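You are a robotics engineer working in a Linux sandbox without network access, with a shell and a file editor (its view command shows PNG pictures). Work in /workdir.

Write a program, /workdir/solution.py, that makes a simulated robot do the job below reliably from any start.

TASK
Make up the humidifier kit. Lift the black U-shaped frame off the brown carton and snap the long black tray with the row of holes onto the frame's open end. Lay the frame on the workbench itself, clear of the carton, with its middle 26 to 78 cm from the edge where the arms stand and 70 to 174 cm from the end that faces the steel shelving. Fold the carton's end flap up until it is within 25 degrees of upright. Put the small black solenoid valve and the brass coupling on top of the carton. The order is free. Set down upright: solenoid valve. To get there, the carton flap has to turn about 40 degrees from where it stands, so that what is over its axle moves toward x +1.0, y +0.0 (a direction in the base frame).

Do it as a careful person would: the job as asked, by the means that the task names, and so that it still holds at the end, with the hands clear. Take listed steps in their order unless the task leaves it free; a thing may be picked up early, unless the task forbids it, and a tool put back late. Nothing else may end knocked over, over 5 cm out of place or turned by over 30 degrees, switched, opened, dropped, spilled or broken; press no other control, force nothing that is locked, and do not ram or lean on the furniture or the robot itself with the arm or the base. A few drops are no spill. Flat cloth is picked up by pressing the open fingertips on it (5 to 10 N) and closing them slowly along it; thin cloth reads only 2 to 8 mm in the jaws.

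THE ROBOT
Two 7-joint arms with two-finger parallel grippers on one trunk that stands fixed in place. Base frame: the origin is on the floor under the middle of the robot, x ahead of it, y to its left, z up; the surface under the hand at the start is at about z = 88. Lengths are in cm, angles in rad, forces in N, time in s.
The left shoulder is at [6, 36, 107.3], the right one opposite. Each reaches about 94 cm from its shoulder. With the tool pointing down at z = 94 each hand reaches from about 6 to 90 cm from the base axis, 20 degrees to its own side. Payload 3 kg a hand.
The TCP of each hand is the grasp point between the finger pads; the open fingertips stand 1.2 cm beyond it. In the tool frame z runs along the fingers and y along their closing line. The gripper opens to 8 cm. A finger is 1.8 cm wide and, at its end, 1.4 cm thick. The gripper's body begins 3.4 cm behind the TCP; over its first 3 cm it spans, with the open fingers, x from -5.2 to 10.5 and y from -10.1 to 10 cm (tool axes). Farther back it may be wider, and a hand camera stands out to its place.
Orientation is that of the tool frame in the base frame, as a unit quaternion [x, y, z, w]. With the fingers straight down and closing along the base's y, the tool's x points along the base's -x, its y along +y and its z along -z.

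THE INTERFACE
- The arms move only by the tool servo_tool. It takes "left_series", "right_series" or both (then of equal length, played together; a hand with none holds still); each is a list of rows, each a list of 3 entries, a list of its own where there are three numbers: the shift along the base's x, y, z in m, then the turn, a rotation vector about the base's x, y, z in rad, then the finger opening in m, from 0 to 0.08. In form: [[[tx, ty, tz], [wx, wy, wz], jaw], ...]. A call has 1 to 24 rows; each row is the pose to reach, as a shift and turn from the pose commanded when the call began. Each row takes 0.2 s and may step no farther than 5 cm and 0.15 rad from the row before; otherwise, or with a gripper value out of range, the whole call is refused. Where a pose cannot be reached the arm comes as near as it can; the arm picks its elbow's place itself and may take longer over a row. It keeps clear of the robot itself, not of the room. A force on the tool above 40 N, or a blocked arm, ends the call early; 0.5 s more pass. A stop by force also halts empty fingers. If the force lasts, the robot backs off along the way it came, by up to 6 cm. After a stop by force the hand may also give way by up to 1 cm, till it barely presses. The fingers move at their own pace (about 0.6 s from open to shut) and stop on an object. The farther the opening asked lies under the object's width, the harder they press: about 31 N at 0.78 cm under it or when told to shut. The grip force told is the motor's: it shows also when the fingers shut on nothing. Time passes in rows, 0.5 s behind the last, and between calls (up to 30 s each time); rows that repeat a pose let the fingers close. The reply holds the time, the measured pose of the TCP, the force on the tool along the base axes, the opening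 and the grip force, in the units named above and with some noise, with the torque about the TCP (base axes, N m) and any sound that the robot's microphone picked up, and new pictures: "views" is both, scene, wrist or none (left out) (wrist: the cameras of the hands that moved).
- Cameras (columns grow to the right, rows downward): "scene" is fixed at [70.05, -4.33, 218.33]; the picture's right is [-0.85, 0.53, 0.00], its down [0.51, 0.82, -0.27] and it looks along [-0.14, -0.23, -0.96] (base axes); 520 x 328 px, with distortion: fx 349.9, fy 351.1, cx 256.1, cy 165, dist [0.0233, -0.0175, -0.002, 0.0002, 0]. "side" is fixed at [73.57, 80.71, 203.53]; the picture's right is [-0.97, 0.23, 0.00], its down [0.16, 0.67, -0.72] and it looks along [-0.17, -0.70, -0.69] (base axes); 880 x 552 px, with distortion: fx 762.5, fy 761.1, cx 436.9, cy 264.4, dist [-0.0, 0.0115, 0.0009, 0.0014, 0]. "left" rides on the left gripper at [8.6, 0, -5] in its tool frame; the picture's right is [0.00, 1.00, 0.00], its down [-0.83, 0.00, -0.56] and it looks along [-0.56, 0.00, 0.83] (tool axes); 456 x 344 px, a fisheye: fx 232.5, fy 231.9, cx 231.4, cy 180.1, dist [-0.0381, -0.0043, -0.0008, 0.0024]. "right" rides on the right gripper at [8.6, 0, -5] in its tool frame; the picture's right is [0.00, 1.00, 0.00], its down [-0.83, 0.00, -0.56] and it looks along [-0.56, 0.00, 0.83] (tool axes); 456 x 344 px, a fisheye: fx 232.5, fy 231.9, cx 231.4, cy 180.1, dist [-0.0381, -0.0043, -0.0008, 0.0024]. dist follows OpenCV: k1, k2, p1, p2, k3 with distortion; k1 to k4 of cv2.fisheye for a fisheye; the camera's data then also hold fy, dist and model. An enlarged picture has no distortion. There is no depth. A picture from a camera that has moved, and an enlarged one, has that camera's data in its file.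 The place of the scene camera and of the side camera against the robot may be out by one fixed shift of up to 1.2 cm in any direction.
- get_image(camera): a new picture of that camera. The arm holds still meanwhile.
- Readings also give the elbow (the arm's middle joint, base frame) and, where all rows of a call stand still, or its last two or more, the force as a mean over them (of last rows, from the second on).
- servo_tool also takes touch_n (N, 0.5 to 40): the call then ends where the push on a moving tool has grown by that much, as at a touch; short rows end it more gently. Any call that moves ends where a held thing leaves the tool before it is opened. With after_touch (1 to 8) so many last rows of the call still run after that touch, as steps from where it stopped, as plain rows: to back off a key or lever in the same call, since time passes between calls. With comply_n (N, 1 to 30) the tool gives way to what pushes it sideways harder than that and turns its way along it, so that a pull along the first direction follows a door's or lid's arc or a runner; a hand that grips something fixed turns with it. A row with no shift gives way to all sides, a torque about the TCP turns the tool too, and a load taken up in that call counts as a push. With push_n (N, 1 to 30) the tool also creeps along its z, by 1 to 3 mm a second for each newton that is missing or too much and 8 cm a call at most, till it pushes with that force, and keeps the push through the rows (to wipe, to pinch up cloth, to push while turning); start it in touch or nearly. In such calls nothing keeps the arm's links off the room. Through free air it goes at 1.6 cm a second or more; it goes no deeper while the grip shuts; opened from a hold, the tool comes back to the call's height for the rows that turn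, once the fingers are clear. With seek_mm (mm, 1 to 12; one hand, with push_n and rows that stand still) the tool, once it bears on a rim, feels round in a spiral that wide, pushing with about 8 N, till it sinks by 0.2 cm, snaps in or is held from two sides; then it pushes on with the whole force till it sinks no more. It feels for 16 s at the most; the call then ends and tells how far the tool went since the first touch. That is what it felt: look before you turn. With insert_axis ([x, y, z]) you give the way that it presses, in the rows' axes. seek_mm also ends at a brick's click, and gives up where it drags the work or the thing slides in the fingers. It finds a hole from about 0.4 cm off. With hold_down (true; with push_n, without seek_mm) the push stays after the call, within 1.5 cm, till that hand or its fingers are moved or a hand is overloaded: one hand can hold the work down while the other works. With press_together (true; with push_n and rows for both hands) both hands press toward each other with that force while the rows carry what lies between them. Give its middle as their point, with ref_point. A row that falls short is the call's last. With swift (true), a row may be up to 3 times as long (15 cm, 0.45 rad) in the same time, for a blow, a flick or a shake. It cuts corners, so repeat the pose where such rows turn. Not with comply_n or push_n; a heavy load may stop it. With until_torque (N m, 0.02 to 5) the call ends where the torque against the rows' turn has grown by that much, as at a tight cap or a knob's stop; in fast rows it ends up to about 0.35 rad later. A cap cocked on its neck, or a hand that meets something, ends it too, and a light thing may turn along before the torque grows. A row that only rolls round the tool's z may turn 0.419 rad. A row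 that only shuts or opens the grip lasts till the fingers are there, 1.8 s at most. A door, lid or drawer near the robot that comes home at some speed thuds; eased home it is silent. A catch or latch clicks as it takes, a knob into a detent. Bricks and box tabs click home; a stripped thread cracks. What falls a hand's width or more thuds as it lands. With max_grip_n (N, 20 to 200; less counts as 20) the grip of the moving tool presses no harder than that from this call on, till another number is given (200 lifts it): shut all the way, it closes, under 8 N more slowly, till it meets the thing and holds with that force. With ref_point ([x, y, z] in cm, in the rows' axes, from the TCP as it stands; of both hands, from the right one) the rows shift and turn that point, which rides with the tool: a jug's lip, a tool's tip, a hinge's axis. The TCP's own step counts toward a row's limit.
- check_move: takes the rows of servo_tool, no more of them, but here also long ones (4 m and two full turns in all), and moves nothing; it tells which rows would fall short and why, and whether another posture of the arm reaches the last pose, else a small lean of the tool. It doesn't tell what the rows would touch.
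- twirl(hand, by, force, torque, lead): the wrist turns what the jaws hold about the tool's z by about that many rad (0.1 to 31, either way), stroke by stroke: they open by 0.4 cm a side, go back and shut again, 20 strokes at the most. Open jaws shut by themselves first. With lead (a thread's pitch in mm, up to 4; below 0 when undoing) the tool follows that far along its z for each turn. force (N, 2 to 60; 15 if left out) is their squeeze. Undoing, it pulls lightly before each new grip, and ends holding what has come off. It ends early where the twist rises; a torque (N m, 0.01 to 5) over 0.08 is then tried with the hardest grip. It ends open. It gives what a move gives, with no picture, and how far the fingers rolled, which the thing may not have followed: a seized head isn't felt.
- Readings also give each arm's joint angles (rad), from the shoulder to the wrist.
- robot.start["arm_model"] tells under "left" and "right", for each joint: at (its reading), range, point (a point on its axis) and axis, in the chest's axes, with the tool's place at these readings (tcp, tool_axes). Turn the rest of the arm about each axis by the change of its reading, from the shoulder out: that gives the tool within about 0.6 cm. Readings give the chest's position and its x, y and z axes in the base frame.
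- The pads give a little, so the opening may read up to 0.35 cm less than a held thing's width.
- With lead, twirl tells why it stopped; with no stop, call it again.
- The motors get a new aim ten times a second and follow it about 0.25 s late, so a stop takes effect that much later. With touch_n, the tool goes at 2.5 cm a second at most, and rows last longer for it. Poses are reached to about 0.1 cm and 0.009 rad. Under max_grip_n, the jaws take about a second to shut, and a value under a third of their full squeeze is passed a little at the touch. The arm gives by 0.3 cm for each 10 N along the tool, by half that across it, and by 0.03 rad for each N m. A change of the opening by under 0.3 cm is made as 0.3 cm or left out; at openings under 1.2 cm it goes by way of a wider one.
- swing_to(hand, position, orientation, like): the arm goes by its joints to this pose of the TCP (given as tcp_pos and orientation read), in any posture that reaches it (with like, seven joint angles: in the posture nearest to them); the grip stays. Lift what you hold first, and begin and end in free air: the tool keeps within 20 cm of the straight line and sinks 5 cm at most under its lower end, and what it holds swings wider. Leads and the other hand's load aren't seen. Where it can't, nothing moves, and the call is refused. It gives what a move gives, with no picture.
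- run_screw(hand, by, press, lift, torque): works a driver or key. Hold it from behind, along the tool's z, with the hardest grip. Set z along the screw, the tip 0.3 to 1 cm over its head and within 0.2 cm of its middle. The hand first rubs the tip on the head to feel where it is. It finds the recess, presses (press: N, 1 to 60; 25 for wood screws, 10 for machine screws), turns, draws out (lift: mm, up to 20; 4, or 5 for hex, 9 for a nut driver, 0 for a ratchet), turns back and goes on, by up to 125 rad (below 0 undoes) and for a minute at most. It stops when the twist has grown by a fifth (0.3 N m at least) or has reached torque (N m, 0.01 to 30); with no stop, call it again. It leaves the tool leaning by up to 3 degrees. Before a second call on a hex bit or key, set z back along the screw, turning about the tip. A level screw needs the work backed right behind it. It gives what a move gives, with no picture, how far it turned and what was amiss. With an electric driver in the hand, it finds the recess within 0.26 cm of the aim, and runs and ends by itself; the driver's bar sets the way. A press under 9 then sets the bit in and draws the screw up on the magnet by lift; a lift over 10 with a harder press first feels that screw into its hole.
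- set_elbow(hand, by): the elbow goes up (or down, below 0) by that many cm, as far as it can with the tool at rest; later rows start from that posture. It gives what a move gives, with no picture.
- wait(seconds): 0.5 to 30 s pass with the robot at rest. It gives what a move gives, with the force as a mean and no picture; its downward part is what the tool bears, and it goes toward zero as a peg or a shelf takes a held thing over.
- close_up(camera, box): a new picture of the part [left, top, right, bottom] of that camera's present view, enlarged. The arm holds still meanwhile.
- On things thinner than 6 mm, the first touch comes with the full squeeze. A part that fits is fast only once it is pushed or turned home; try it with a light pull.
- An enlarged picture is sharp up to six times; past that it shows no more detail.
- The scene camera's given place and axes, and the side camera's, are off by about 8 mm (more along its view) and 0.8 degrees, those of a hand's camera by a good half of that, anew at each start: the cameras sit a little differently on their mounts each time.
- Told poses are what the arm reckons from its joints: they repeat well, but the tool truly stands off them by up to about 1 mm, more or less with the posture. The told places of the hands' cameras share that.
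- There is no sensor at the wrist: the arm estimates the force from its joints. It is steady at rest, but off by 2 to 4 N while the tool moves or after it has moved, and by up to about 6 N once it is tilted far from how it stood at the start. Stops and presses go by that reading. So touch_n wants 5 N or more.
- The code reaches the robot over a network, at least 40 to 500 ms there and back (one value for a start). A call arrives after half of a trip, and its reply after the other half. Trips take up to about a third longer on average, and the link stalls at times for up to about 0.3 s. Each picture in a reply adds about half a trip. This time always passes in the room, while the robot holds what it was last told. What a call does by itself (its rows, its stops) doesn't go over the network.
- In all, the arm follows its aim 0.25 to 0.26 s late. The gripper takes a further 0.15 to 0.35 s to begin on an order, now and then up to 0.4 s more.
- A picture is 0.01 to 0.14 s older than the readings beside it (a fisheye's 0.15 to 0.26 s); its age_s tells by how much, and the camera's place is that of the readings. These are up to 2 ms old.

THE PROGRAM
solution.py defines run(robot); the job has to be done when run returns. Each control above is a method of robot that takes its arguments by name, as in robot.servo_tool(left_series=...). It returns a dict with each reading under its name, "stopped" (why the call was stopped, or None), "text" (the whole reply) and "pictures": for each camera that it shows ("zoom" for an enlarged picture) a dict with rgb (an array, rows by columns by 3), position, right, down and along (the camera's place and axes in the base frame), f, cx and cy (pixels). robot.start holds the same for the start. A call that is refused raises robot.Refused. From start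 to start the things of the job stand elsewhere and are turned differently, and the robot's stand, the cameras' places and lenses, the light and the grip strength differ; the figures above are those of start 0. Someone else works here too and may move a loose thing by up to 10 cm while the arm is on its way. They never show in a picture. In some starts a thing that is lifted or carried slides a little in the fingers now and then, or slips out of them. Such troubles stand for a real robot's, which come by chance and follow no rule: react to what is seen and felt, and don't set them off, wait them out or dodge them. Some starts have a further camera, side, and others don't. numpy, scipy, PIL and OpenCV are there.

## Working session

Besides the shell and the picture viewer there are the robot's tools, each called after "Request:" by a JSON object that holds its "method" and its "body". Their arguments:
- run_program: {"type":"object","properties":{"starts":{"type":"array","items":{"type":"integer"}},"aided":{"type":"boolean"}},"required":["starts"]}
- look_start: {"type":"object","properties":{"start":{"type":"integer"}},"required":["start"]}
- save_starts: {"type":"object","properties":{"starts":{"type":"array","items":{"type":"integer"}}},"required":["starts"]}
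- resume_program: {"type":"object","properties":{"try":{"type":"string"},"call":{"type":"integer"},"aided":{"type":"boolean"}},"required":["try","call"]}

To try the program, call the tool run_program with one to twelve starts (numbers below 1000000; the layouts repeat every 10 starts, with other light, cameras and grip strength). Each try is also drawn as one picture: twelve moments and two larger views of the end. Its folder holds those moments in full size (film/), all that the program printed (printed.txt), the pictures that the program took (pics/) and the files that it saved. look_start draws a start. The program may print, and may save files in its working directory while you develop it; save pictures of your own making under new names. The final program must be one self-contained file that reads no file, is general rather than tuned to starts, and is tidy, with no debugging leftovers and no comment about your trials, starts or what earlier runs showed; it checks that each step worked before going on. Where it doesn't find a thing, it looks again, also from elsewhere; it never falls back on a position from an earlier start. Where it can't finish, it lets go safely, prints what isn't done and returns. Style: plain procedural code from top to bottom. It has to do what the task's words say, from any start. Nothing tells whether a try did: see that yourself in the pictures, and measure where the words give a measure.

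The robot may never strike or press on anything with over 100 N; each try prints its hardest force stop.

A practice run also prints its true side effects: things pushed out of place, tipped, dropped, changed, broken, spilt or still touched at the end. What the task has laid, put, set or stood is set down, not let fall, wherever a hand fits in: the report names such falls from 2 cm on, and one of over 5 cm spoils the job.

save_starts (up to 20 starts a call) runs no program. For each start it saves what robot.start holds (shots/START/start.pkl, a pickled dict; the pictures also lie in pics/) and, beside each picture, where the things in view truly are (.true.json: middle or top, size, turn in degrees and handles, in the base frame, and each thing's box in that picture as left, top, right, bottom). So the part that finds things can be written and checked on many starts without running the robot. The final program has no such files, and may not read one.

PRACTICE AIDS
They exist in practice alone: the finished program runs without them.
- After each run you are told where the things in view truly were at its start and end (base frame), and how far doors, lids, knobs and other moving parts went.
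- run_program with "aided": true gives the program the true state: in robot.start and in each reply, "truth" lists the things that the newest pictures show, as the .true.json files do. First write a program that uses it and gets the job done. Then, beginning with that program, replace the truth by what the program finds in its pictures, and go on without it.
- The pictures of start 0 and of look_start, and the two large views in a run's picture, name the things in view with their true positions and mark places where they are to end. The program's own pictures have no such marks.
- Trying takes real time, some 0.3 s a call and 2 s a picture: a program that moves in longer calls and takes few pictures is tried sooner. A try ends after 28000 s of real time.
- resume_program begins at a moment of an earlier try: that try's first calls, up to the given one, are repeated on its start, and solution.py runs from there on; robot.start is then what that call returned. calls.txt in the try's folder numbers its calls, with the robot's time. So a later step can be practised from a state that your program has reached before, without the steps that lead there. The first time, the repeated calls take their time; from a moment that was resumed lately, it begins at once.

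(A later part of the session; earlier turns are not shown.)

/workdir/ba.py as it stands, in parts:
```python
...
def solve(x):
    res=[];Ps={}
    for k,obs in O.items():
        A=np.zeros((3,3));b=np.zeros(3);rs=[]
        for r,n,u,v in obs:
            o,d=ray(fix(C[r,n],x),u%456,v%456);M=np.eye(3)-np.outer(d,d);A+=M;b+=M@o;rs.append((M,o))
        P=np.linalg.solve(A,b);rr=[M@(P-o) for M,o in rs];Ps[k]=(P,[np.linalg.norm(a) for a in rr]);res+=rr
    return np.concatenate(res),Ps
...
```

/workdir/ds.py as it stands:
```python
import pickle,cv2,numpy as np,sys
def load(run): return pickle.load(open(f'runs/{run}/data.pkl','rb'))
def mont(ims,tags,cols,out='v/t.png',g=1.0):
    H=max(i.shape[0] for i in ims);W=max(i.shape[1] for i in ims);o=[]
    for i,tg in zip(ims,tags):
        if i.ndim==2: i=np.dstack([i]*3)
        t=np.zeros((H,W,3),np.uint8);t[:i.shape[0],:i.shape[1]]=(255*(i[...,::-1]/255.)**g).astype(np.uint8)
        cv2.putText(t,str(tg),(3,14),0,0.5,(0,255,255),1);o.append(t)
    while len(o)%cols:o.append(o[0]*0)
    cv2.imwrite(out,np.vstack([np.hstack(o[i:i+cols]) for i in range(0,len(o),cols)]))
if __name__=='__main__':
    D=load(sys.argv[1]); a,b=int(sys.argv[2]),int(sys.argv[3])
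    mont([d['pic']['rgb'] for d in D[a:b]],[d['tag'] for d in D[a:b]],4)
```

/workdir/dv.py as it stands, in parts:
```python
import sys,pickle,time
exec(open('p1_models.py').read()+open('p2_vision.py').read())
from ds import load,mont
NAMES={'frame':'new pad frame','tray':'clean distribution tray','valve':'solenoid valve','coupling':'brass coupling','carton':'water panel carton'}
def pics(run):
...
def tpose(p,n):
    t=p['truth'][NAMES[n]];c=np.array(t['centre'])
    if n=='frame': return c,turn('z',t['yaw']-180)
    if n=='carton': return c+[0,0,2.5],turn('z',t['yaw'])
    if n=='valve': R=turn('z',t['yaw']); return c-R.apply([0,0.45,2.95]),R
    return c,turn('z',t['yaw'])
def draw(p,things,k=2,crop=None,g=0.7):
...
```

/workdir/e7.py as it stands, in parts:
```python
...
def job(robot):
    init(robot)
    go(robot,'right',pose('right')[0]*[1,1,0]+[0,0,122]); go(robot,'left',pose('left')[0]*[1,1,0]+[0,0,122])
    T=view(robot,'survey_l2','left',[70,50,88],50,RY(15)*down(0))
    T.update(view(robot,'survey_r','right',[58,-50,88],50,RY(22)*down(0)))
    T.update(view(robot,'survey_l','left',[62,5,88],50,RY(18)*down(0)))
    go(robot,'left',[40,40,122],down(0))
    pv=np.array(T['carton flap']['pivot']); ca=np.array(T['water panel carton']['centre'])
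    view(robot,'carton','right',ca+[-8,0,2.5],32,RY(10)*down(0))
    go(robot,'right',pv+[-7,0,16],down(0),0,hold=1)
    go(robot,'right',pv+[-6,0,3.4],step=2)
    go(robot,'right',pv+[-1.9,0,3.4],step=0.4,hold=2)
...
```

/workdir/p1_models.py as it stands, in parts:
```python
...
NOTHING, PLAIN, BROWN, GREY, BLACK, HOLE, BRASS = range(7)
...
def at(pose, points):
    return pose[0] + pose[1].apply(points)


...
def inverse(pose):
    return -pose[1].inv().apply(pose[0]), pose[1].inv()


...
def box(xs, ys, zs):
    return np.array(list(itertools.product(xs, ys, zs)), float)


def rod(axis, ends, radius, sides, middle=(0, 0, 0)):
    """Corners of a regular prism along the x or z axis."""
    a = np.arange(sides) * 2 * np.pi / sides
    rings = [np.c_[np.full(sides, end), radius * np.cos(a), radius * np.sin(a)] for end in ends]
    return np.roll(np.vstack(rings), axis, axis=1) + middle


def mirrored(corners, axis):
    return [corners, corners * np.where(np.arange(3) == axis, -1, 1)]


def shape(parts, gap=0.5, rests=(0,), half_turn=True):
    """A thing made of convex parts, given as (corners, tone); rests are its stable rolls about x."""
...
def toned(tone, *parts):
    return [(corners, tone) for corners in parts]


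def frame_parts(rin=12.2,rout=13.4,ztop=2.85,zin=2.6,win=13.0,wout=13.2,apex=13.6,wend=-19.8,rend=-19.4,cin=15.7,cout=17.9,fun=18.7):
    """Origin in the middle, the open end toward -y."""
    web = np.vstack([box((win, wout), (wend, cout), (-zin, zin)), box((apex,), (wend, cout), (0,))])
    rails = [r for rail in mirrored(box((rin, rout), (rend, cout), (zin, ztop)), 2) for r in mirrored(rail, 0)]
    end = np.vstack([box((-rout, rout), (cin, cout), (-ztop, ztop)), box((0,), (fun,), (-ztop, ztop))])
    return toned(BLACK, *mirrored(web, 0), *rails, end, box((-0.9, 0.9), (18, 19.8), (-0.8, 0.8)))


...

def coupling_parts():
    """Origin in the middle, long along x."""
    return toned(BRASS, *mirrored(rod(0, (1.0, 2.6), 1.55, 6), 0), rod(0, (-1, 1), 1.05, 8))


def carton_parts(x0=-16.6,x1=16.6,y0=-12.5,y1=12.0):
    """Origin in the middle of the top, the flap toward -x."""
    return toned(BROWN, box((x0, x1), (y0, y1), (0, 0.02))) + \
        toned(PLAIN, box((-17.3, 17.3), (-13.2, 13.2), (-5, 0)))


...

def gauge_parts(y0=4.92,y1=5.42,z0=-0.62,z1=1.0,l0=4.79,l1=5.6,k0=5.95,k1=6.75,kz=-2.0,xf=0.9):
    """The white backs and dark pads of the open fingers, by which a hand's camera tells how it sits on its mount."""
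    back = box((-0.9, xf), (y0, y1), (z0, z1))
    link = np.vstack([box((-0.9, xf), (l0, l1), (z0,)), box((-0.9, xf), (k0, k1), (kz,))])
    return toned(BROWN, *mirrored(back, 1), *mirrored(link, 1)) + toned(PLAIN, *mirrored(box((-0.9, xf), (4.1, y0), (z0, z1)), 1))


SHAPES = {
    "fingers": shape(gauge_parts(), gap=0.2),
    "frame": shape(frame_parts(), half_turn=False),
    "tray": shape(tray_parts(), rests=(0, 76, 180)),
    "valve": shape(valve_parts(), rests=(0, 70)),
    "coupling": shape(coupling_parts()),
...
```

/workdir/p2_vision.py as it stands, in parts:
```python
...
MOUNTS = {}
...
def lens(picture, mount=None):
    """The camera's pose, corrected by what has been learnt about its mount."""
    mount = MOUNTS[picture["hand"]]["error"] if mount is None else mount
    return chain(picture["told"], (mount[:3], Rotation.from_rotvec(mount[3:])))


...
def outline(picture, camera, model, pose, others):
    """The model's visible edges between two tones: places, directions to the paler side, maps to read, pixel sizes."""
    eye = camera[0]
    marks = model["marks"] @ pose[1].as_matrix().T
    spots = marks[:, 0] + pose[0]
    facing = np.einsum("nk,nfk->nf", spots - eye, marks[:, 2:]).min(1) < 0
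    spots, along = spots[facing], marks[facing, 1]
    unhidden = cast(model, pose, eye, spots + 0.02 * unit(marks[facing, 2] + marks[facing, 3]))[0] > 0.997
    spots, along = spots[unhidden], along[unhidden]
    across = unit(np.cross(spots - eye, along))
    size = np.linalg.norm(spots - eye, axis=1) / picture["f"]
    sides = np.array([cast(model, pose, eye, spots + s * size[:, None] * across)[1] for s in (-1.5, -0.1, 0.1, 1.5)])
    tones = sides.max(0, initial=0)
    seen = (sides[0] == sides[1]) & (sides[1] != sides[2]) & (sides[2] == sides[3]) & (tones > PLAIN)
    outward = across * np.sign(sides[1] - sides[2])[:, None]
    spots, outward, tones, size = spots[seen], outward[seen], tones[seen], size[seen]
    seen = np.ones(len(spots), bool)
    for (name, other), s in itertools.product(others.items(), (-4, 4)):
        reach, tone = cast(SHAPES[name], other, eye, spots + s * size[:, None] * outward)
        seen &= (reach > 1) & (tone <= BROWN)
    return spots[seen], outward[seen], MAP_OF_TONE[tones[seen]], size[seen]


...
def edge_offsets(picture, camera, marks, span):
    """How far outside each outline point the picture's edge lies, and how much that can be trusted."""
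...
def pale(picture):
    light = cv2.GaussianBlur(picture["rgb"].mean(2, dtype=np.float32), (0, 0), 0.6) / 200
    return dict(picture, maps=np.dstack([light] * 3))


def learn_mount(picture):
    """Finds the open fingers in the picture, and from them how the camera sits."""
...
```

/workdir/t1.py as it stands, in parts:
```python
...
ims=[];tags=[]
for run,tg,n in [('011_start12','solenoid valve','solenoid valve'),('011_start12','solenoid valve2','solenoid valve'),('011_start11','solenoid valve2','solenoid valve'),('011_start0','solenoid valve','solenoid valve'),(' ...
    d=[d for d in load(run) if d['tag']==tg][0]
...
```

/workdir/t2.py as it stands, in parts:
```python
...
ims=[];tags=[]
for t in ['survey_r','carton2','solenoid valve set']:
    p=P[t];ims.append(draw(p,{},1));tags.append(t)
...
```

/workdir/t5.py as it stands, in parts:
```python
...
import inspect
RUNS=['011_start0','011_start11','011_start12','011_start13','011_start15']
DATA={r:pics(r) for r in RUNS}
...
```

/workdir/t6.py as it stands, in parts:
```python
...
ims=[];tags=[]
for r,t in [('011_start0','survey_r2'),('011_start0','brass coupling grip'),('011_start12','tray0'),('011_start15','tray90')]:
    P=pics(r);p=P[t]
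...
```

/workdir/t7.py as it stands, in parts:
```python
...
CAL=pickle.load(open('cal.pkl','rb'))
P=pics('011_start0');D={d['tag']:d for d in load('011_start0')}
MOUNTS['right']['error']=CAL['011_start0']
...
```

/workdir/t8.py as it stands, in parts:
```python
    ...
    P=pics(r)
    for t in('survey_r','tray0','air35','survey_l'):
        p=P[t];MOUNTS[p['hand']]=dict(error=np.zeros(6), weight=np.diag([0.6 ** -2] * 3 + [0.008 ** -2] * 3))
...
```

View /workdir/v/t.png

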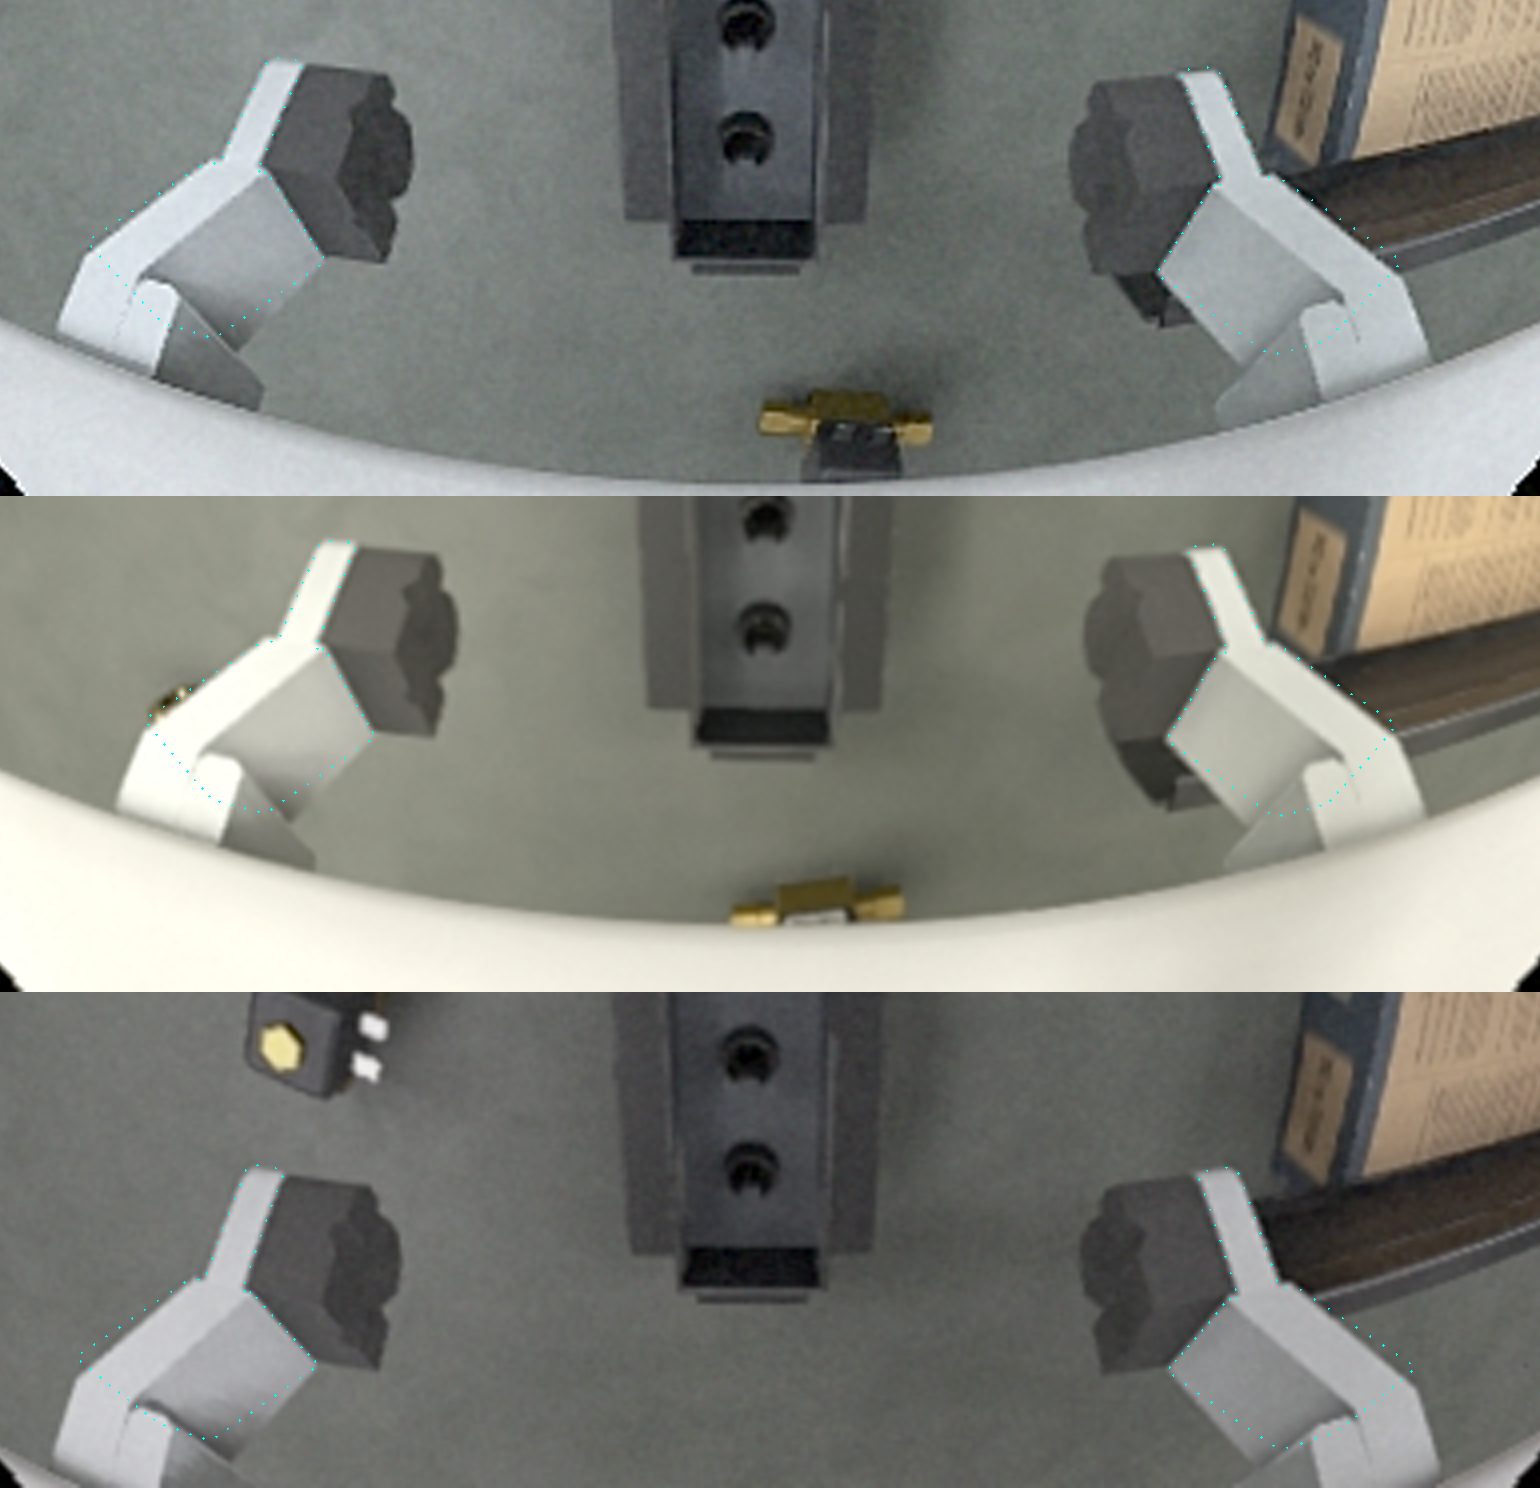

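```bash
cd /workdir && cat > refine.py <<'E'
from dv import *
import inspect
from scipy.spatial import cKDTree
RUNS=['011_start0','011_start11','011_start12','011_start13','011_start15']
FN={'fingers':(gauge_parts,.2),'tray':(tray_parts,.5),'frame':(frame_parts,.5),'valve':(valve_parts,.3),'carton':(carton_parts,.5)}
PAR={n:{k:float(v.default) for k,v in inspect.signature(f).parameters.items()} for n,(f,g) in FN.items()}
FROZEN={'xf','kz','zb'}
obs=[];poses={};slack={};MT={}
for r in RUNS:
    P=pics(r)
    for h,t in(('right','tray0'),('left','survey_l')):
        learn_mount(P[t]);MT[r,h]=MOUNTS[h]['error'].copy()
    def add(n,key,ps,sl,tags,oth=lambda p:{}):
        poses[r,n,key]=ps;slack[r,n,key]=(ps,np.r_[sl[:3],np.radians(sl[3:])])
        for t in tags:
            if t in P: obs.append((r,n,(r,n,key),P[t],oth(P[t])))
    for t in('survey_r','tray0','tray90','tray0b','survey_l','survey_l2'): obs.append((r,'fingers',None,pale(P[t]),{}))
    add('tray',0,tpose(P['tray0'],'tray'),(.06,.06,.02,.05,.05,.1),('tray90','tray-90','tray0','air0','air35','air65','tray0b','survey_r','survey_l'))
    add('frame',0,tpose(P['survey_l'],'frame'),(.06,.06,.04,.05,.05,.1),('survey_l','survey_r','carton'))
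    add('frame',1,tpose(P['frame'],'frame'),(.06,.06,.04,.05,.05,.1),('carton2','tray90','tray-90','tray0','frame'))
    add('frame',2,tpose(P['air0'],'frame'),(.06,.06,.06,2,1,1),('air0','air35','air65','tray0b'))
    add('carton',0,tpose(P['survey_l'],'carton'),(.06,.06,.02,.05,.05,.1),('survey_l','survey_r','carton'),lambda p:{'frame':tpose(p,'frame')})
    add('carton',1,tpose(P['carton2'],'carton'),(.06,.06,.02,.05,.05,.1),('carton2','frame','laid','final','solenoid valve set'),lambda p:{'frame':tpose(p,'frame')} if 'new pad frame' in p['truth'] else {})
    add('valve',0,tpose(P['survey_r'],'valve'),(.5,.5,.02,.05,.05,1),('tray90','tray-90','tray0','solenoid valve')+(('solenoid valve2',) if r!='011_start0' else ()))
idx={};N=0
for n in PAR:
    for k in PAR[n]: idx[n,k]=N;N+=1
for k in list(MT)+list(poses): idx[k]=N;N+=6
P0={n:dict(v) for n,v in PAR.items()}
for it,span in enumerate((5,4,3,2.5,2,2,2,2)):
    M={};DM={};TR={}
    for n,(f,g) in FN.items():
        M[n]=shape(f(**PAR[n]),gap=g);SHAPES[n]=M[n];feat=lambda m:np.c_[m['marks'][:,0],.1*(m['marks'][:,2]+m['marks'][:,3])]
        TR[n]=cKDTree(M[n]['marks'][:,0]);DM[n]={}
        for k in PAR[n]:
            m2=shape(f(**dict(PAR[n],**{k:PAR[n][k]+2e-4})),gap=g);d,j=cKDTree(feat(m2)).query(feat(M[n]))
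            DM[n][k]=(m2['marks'][j,0]-M[n]['marks'][:,0])/2e-4*(d<2e-3)[:,None]
    H=np.zeros((N,N));b=np.zeros(N);st={n:[] for n in FN}
    for r,n,key,p,oth in obs:
        cam=lens(p,MT[r,p['hand']]);ps=poses[key] if key else p['tool']
        mk=outline(p,cam,M[n],ps,oth);spots,out,_,size=mk
        if not len(spots):continue
        off,tr=edge_offsets(p,cam,mk,span);J=np.zeros((len(off),N));ax=cam[1].as_matrix()
        j=TR[n].query(at(inverse(ps),spots))[1];lo=ps[1].inv().apply(out)
        for k in PAR[n]: J[:,idx[n,k]]=(DM[n][k][j]*lo).sum(1)
        i=idx[r,p['hand']];J[:,i:i+6]=np.c_[-out@ax,-np.cross(spots-cam[0],out)@ax]
        if key:i=idx[key];J[:,i:i+6]=np.c_[out,np.cross(spots-ps[0],out)]
        w=tr/(1.5*size)**2/(1+(off/(.3*span*size))**2)*(.3 if n=='fingers' else 1)
        H+=J.T@(J*w[:,None]);b+=J.T@(w*off);st[n]+=list((off/size)[tr>.5])
    for n in PAR:
        for k in PAR[n]:
            i=idx[n,k];w=1e10 if k in FROZEN else .15**-2;H[i,i]+=w;b[i]-=w*(PAR[n][k]-P0[n][k])
    for k in MT:
        i=idx[k];w=np.r_[[.6**-2]*3,[.008**-2]*3];H[i:i+6,i:i+6]+=np.diag(w);b[i:i+6]-=w*MT[k]
    for k in poses:
        i=idx[k];p0,s=slack[k];H[i:i+6,i:i+6]+=np.diag(s**-2);b[i:i+6]-=s**-2*np.r_[poses[k][0]-p0[0],(poses[k][1]*p0[1].inv()).as_rotvec()]
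    x=np.linalg.solve(H,b)
    for n in PAR:
        for k in PAR[n]:PAR[n][k]+=x[idx[n,k]]
    for k in MT:MT[k]+=x[idx[k]:idx[k]+6]
    for k in poses:i=idx[k];poses[k]=(poses[k][0]+x[i:i+3],Rotation.from_rotvec(x[i+3:i+6])*poses[k][1])
    print(it,{n:round(float(np.median(np.abs(v))),2) for n,v in st.items()})
for n in PAR:print(n,','.join(f'{k}={v:.2f}' for k,v in PAR[n].items()))
for k in MT:print(k,np.round(MT[k]*[1,1,1,57.3,57.3,57.3],2))
for k in poses:
    p0=slack[k][0];print(k,np.round(p0[1].inv().apply(poses[k][0]-p0[0]),2),np.round(np.degrees((poses[k][1]*p0[1].inv()).as_rotvec()),2))
pickle.dump((PAR,MT,poses),open('ref.pkl','wb'))
E
time python refine.py
```

```text
0 {'fingers': 0.49, 'tray': 0.87, 'frame': 1.29, 'valve': 1.27, 'carton': 0.86}
1 {'fingers': 0.34, 'tray': 0.43, 'frame': 1.02, 'valve': 0.59, 'carton': 0.3}
2 {'fingers': 0.31, 'tray': 0.36, 'frame': 0.41, 'valve': 0.52, 'carton': 0.27}
3 {'fingers': 0.3, 'tray': 0.32, 'frame': 0.34, 'valve': 0.5, 'carton': 0.26}
4 {'fingers': 0.31, 'tray': 0.31, 'frame': 0.32, 'valve': 0.49, 'carton': 0.25}
5 {'fingers': 0.31, 'tray': 0.3, 'frame': 0.32, 'valve': 0.48, 'carton': 0.26}
6 {'fingers': 0.31, 'tray': 0.3, 'frame': 0.32, 'valve': 0.48, 'carton': 0.26}
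7 {'fingers': 0.31, 'tray': 0.3, 'frame': 0.32, 'valve': 0.48, 'carton': 0.26}
fingers y0=4.92,y1=5.43,z0=-0.60,z1=0.94,l0=4.80,l1=5.56,k0=5.52,k1=6.53,kz=-2.00,xf=0.90
tray xi=12.59,yi=2.02,xo=12.58,yo=2.33,zf=0.16,fx=11.37,fy=3.53,pitch=3.77,hr=0.88,hz=0.57,top=2.46,ft=2.41,zb=-0.70
frame rin=12.20,rout=13.45,ztop=2.38,zin=2.72,win=13.14,wout=13.18,apex=13.56,wend=-19.79,rend=-19.39,cin=15.63,cout=17.85,fun=18.76
valve n0=2.26,nr=0.68,pz=1.19,bx=1.50,by=0.89,bz=2.18,hr=0.59,cx=1.51,cy=1.48,c0=2.30,c1=5.32,h1=5.91
carton x0=-16.68,x1=16.74,y0=-12.53,y1=12.17
('011_start0', 'right') [ 0.25  0.52  0.03  0.18  0.25 -0.37]
('011_start0', 'left') [ 0.04  0.4  -0.74 -0.7  -0.2  -0.45]
('011_start11', 'right') [-0.12  0.64 -0.6   0.14  0.23 -0.52]
('011_start11', 'left') [ 0.26  0.04  0.46 -0.11  0.66  0.51]
('011_start12', 'right') [ 0.29 -0.73  0.78 -0.25  0.47  0.36]
('011_start12', 'left') [ 0.45  0.27  0.53 -0.36  0.   -0.08]
('011_start13', 'right') [ 0.06 -0.16 -0.68 -0.09 -0.15 -0.56]
('011_start13', 'left') [ 0.05 -0.12  0.17 -0.25  0.1  -0.31]
('011_start15', 'right') [-0.03 -0.33 -0.84  0.04 -0.5   0.15]
('011_start15', 'left') [-0.35 -0.08 -0.14 -0.67  0.32  0.03]
('011_start0', 'tray', 0) [-0.02 -0.07  0.03] [ 0.01 -0.01 -0.06]
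('011_start0', 'frame', 0) [ 0.03 -0.06  0.03] [ 0.    0.   -0.02]
('011_start0', 'frame', 1) [0.04 0.   0.04] [-0.    0.01 -0.02]
('011_start0', 'frame', 2) [-0.   -0.07 -0.02] [0.01 0.09 0.34]
('011_start0', 'carton', 0) [ 0.03 -0.03  0.01] [-0.01  0.01 -0.02]
('011_start0', 'carton', 1) [-0.02  0.03 -0.01] [ 0.01  0.   -0.05]
('011_start0', 'valve', 0) [-0.12  0.02  0.  ] [ 0.   -0.   -0.07]
('011_start11', 'tray', 0) [ 0.04 -0.08 -0.  ] [ 0.   -0.01 -0.05]
('011_start11', 'frame', 0) [ 0.02 -0.03  0.03] [ 0.01  0.   -0.03]
('011_start11', 'frame', 1) [ 0.03 -0.02  0.02] [-0.   -0.    0.02]
('011_start11', 'frame', 2) [ 0.   -0.02 -0.01] [ 0.3   0.03 -0.  ]
('011_start11', 'carton', 0) [-0.02 -0.06  0.  ] [ 0.    0.01 -0.03]
('011_start11', 'carton', 1) [-0.04 -0.02 -0.  ] [-0.   -0.01 -0.02]
('011_start11', 'valve', 0) [0.03 0.09 0.01] [-0.   -0.   -0.01]
('011_start12', 'tray', 0) [ 0.02 -0.01 -0.01] [ 0.01 -0.01 -0.05]
('011_start12', 'frame', 0) [ 0.02 -0.02  0.03] [ 0.01  0.01 -0.01]
('011_start12', 'frame', 1) [0.03 0.02 0.01] [-0.    0.   -0.01]
('011_start12', 'frame', 2) [ 0.01 -0.04  0.01] [ 0.32 -0.24 -0.05]
('011_start12', 'carton', 0) [-0.01 -0.01 -0.  ] [ 0.    0.   -0.02]
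('011_start12', 'carton', 1) [ 0.03  0.06 -0.  ] [ 0.01 -0.01 -0.03]
('011_start12', 'valve', 0) [0.08 0.02 0.01] [-0.   -0.   -0.09]
('011_start13', 'tray', 0) [ 0.1  -0.   -0.04] [ 0.   -0.01 -0.04]
('011_start13', 'frame', 0) [0.04 0.   0.04] [ 0.01  0.   -0.01]
('011_start13', 'frame', 1) [0.08 0.07 0.01] [ 0.   -0.01  0.02]
('011_start13', 'frame', 2) [0.08 0.04 0.02] [1.26 0.13 0.12]
('011_start13', 'carton', 0) [0.02 0.   0.  ] [ 0.01  0.01 -0.04]
('011_start13', 'carton', 1) [ 0.03  0.04 -0.  ] [ 0.   -0.01 -0.02]
('011_start13', 'valve', 0) [ 0.12  0.01 -0.  ] [-0.   -0.    0.17]
('011_start15', 'tray', 0) [ 0.03 -0.   -0.01] [ 0.   -0.01  0.  ]
('011_start15', 'frame', 0) [0.02 0.   0.  ] [ 0.    0.   -0.03]
('011_start15', 'frame', 1) [-0.    0.03  0.01] [-0.01 -0.   -0.01]
('011_start15', 'frame', 2) [0.05 0.05 0.02] [-0.24 -0.24  0.01]
('011_start15', 'carton', 0) [ 0.   -0.01  0.  ] [ 0.    0.   -0.02]
('011_start15', 'carton', 1) [-0.01  0.   -0.  ] [ 0.   -0.01 -0.02]
('011_start15', 'valve', 0) [ 0.1   0.04 -0.  ] [0.   0.   0.25]
real	0m17.804s
user	0m24.907s
sys	0m1.154s
```

```bash
cd /workdir && python - <<'E'
s=open('p1_models.py').read()
a=s.index("def frame_parts");b=s.index("def coupling_parts")
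s=s[:a]+'''def frame_parts(rin=12.2,rout=13.4,zi1=2.7,zi0=2.45,zo1=2.8,zo0=2.55,zin=2.6,win=13.0,wout=13.2,apex=13.56,wend=-19.8,rend=-19.4,cin=15.63,cout=17.85,fun=18.76,cz=2.5,fz=2.3,oz=2.5):
    """Origin in the middle, the open end toward -y."""
    web = np.vstack([box((win, wout), (wend, cout), (-zin, zin)), box((apex,), (wend, cout), (0,))])
    rail = np.vstack([box((rin,), (rend, cout), (zi0, zi1)), box((rout,), (rend, cout), (zo0, zo1))])
    rails = [r for half in mirrored(rail, 2) for r in mirrored(half, 0)]
    end = np.vstack([box((-13.2, 13.2), (cin,), (-cz, cz)), box((-13.2, 13.2), (cout,), (-cz, cz)), box((0,), (fun,), (-cz, cz))])
    return toned(BLACK, *mirrored(web, 0), *rails, end, box((-0.9, 0.9), (18, 19.8), (-0.8, 0.8)))


def tray_parts(xi=12.6,yi=2.02,xo=12.75,yo=2.25,zf=0.16,fx=11.37,fy=3.53,pitch=3.77,hr=0.88,hz=0.57,top=2.46,ft=2.41,zb=-0.7,tx=13.2,tz=2.3,ty=1.65):
    """Origin in the middle, long along x, the flanged open side up."""
    walls = mirrored(box((-xo, xo), (yi, yo), (zf, top)), 1) + mirrored(box((xi, xo), (-yi, yi), (zf, top)), 0)
    rims = mirrored(box((-fx, fx), (yo, fy), (ft-0.2, ft)), 1) + mirrored(box((xo, tx), (-ty, ty), (tz-.2, tz)), 0)
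    foot = [box((-xo, xo), (-yo, yo), (zb, zf))] + mirrored(box((-12.05, 12.05), (2.2, 2.39), (-2.5, zb)), 1)
    tubes = [rod(2, (zf, hz), hr, 8, (pitch * (i - 2.5), 0, 0)) for i in range(6)]
    return toned(BLACK, *walls, *rims, *foot) + toned(HOLE, *tubes)


def valve_parts(n0=2.26,n1=3.4,nr=0.7,pz=1.15,bx=1.5,by=0.9,bz=2.2,hr=0.62,cx=1.53,cy=1.48,c0=2.3,c1=5.35,h1=5.9):
    """Origin under the middle of the foot, the ports along x."""
    nuts = mirrored(rod(0, (n0, n1), nr, 6, (0, 0, pz)), 0)
    brass = toned(BRASS, *nuts, rod(0, (-n0, n0), 0.45, 6, (0, 0, pz)), box((-bx, bx), (-by, by), (0, bz)),
                  rod(2, (c1, h1), hr, 6))
    return brass + toned(BLACK, box((-cx, cx), (-cy, cy), (c0, c1)))


'''+s[b:]
s=s.replace("y0=4.92,y1=5.42,z0=-0.62,z1=1.0,l0=4.79,l1=5.6,k0=5.95,k1=6.75","y0=4.92,y1=5.43,z0=-0.6,z1=0.94,l0=4.8,l1=5.56,k0=5.52,k1=6.53").replace("x0=-16.6,x1=16.6,y0=-12.5,y1=12.0","x0=-16.7,x1=16.7,y0=-12.55,y1=12.17")
open('p1_models.py','w').write(s)
E
sed -i "s/FROZEN={'xf','kz','zb'}/FROZEN={'xf','kz','zb','xo','yo'}/" refine.py; python refine.py | head -13 | tail -6
cat > t9.py <<'E'
from dv import *
PAR,MT,poses=pickle.load(open('ref.pkl','rb'))
SHAPES['frame']=shape(frame_parts(**PAR['frame']))
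r='011_start15';P=pics(r)
for h in('left','right'):MOUNTS[h]['error']=MT[r,h]
f=poses[r,'frame',2];ims=[]
for t in('air0','air35','air65'):
    for sx in(-13,13): ims.append(draw(P[t],{'frame':f},6,(at(f,[sx,-18,0]),240),g=.55))
f=poses[r,'frame',1]
ims.append(draw(P['frame'],{'frame':f},6,(at(f,[-11,16,0]),240),g=.55));ims.append(draw(P['frame'],{'frame':f},6,(at(f,[0,17,0]),240),g=.55))
mont(ims,['']*8,4)
E
python t9.py
```

```text
7 {'fingers': 0.3, 'tray': 0.3, 'frame': 0.3, 'valve': 0.45, 'carton': 0.25}
fingers y0=4.92,y1=5.43,z0=-0.60,z1=0.94,l0=4.80,l1=5.57,k0=5.50,k1=6.52,kz=-2.00,xf=0.90
tray xi=12.60,yi=2.04,xo=12.75,yo=2.25,zf=0.11,fx=11.37,fy=3.53,pitch=3.77,hr=0.88,hz=0.55,top=2.40,ft=2.41,zb=-0.70,tx=13.20,tz=2.46,ty=1.65
frame rin=12.20,rout=13.43,zi1=2.71,zi0=2.48,zo1=2.80,zo0=2.56,zin=2.76,win=13.15,wout=13.22,apex=13.54,wend=-19.79,rend=-19.39,cin=15.64,cout=17.89,fun=18.77,cz=2.38,fz=2.30,oz=2.50
valve n0=2.27,n1=3.30,nr=0.69,pz=1.21,bx=1.50,by=0.88,bz=2.18,hr=0.58,cx=1.51,cy=1.48,c0=2.30,c1=5.32,h1=5.92
carton x0=-16.68,x1=16.74,y0=-12.53,y1=12.19
```

View /workdir/v/t.png

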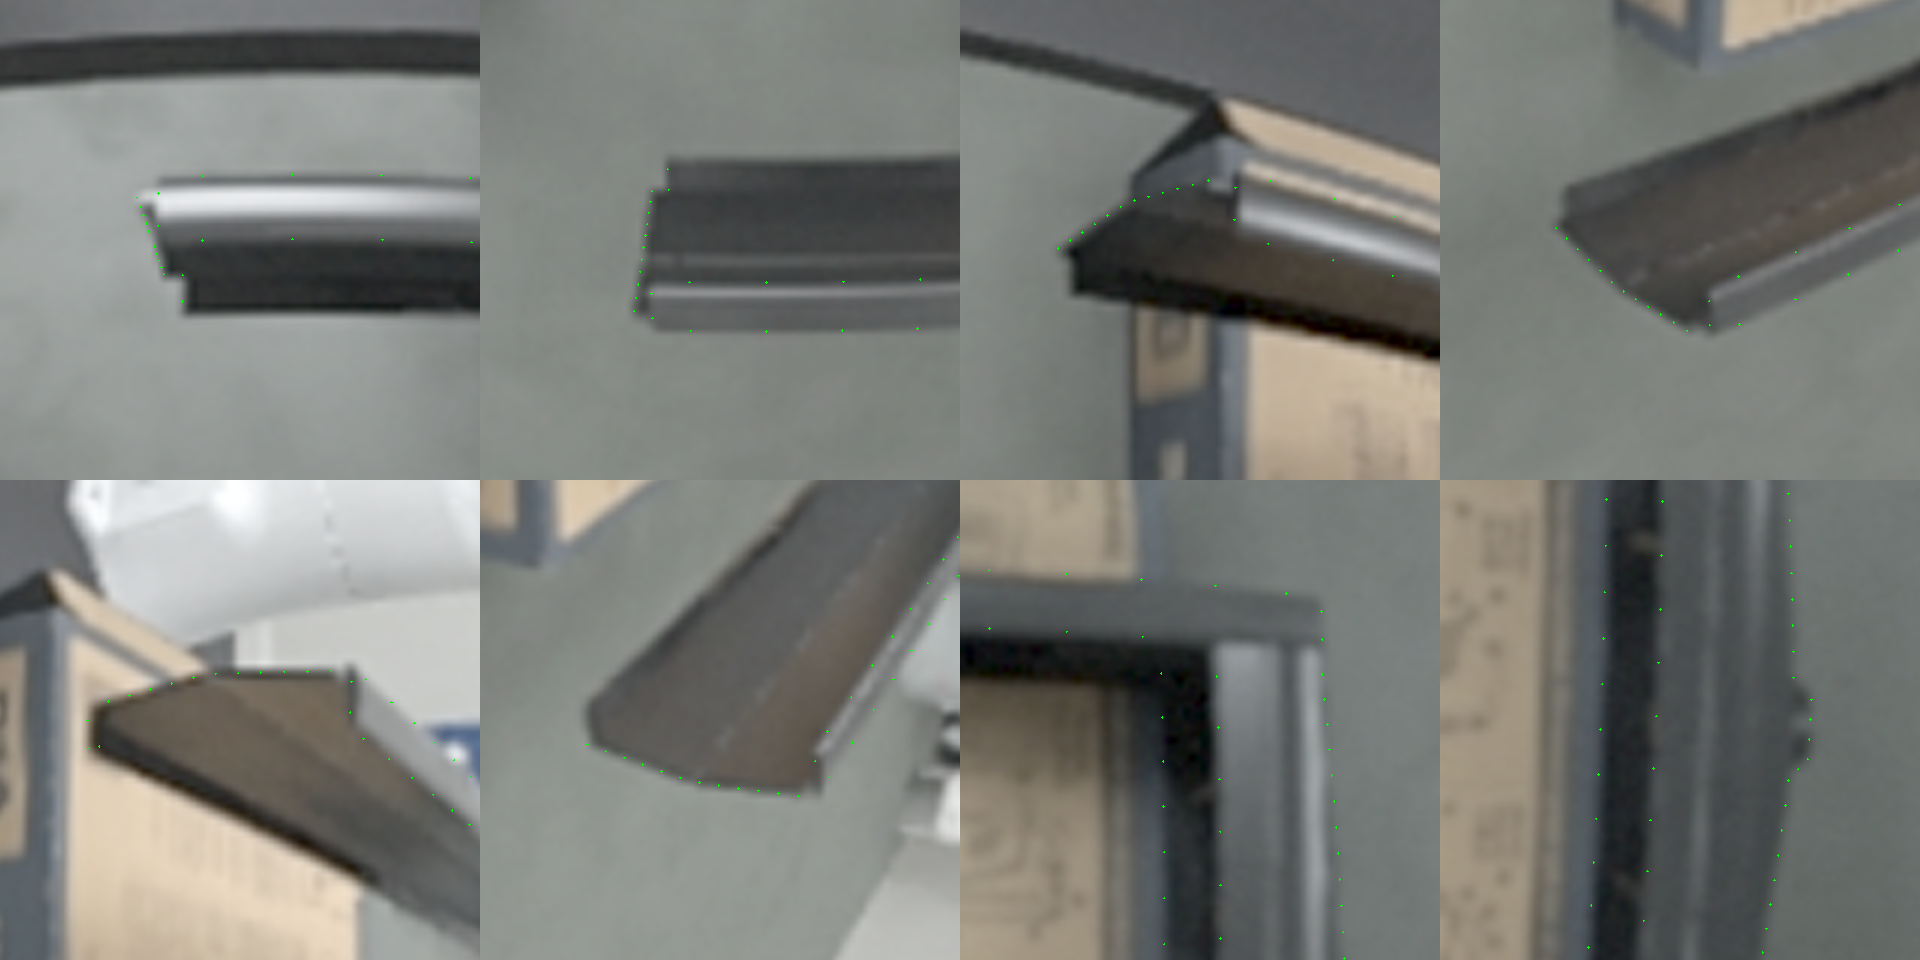

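```bash
cd /workdir && python - <<'E'
s=open('p2_vision.py').read()
s=s.replace("""    seen = (sides[0] == sides[1]) & (sides[1] != sides[2]) & (sides[2] == sides[3]) & (tones > PLAIN)
""","""    one, other = sides[:2], sides[2:]
    seen = ((one.min(0) > other.max(0)) | (other.min(0) > one.max(0))) & (tones > PLAIN)
""").replace("tones = sides.max(0, initial=0)","tones = sides.max(0)")
open('p2_vision.py','w').write(s)
E
python refine.py | head -13 | tail -6
```

```text
7 {'fingers': 0.31, 'tray': 0.33, 'frame': 0.28, 'valve': 0.45, 'carton': 0.26}
fingers y0=4.93,y1=5.43,z0=-0.59,z1=0.95,l0=4.81,l1=5.57,k0=5.51,k1=6.53,kz=-2.00,xf=0.90
tray xi=12.63,yi=2.05,xo=12.75,yo=2.25,zf=0.07,fx=11.38,fy=3.53,pitch=3.78,hr=0.87,hz=0.54,top=2.35,ft=2.38,zb=-0.70,tx=13.29,tz=2.28,ty=1.65
frame rin=12.24,rout=13.44,zi1=2.62,zi0=2.57,zo1=2.74,zo0=2.60,zin=2.94,win=13.16,wout=13.17,apex=13.57,wend=-19.78,rend=-19.41,cin=15.63,cout=17.91,fun=18.76,cz=2.37,fz=2.30,oz=2.50
valve n0=2.27,n1=3.30,nr=0.69,pz=1.19,bx=1.51,by=0.88,bz=2.18,hr=0.58,cx=1.51,cy=1.48,c0=2.29,c1=5.31,h1=5.90
carton x0=-16.69,x1=16.74,y0=-12.53,y1=12.18
```

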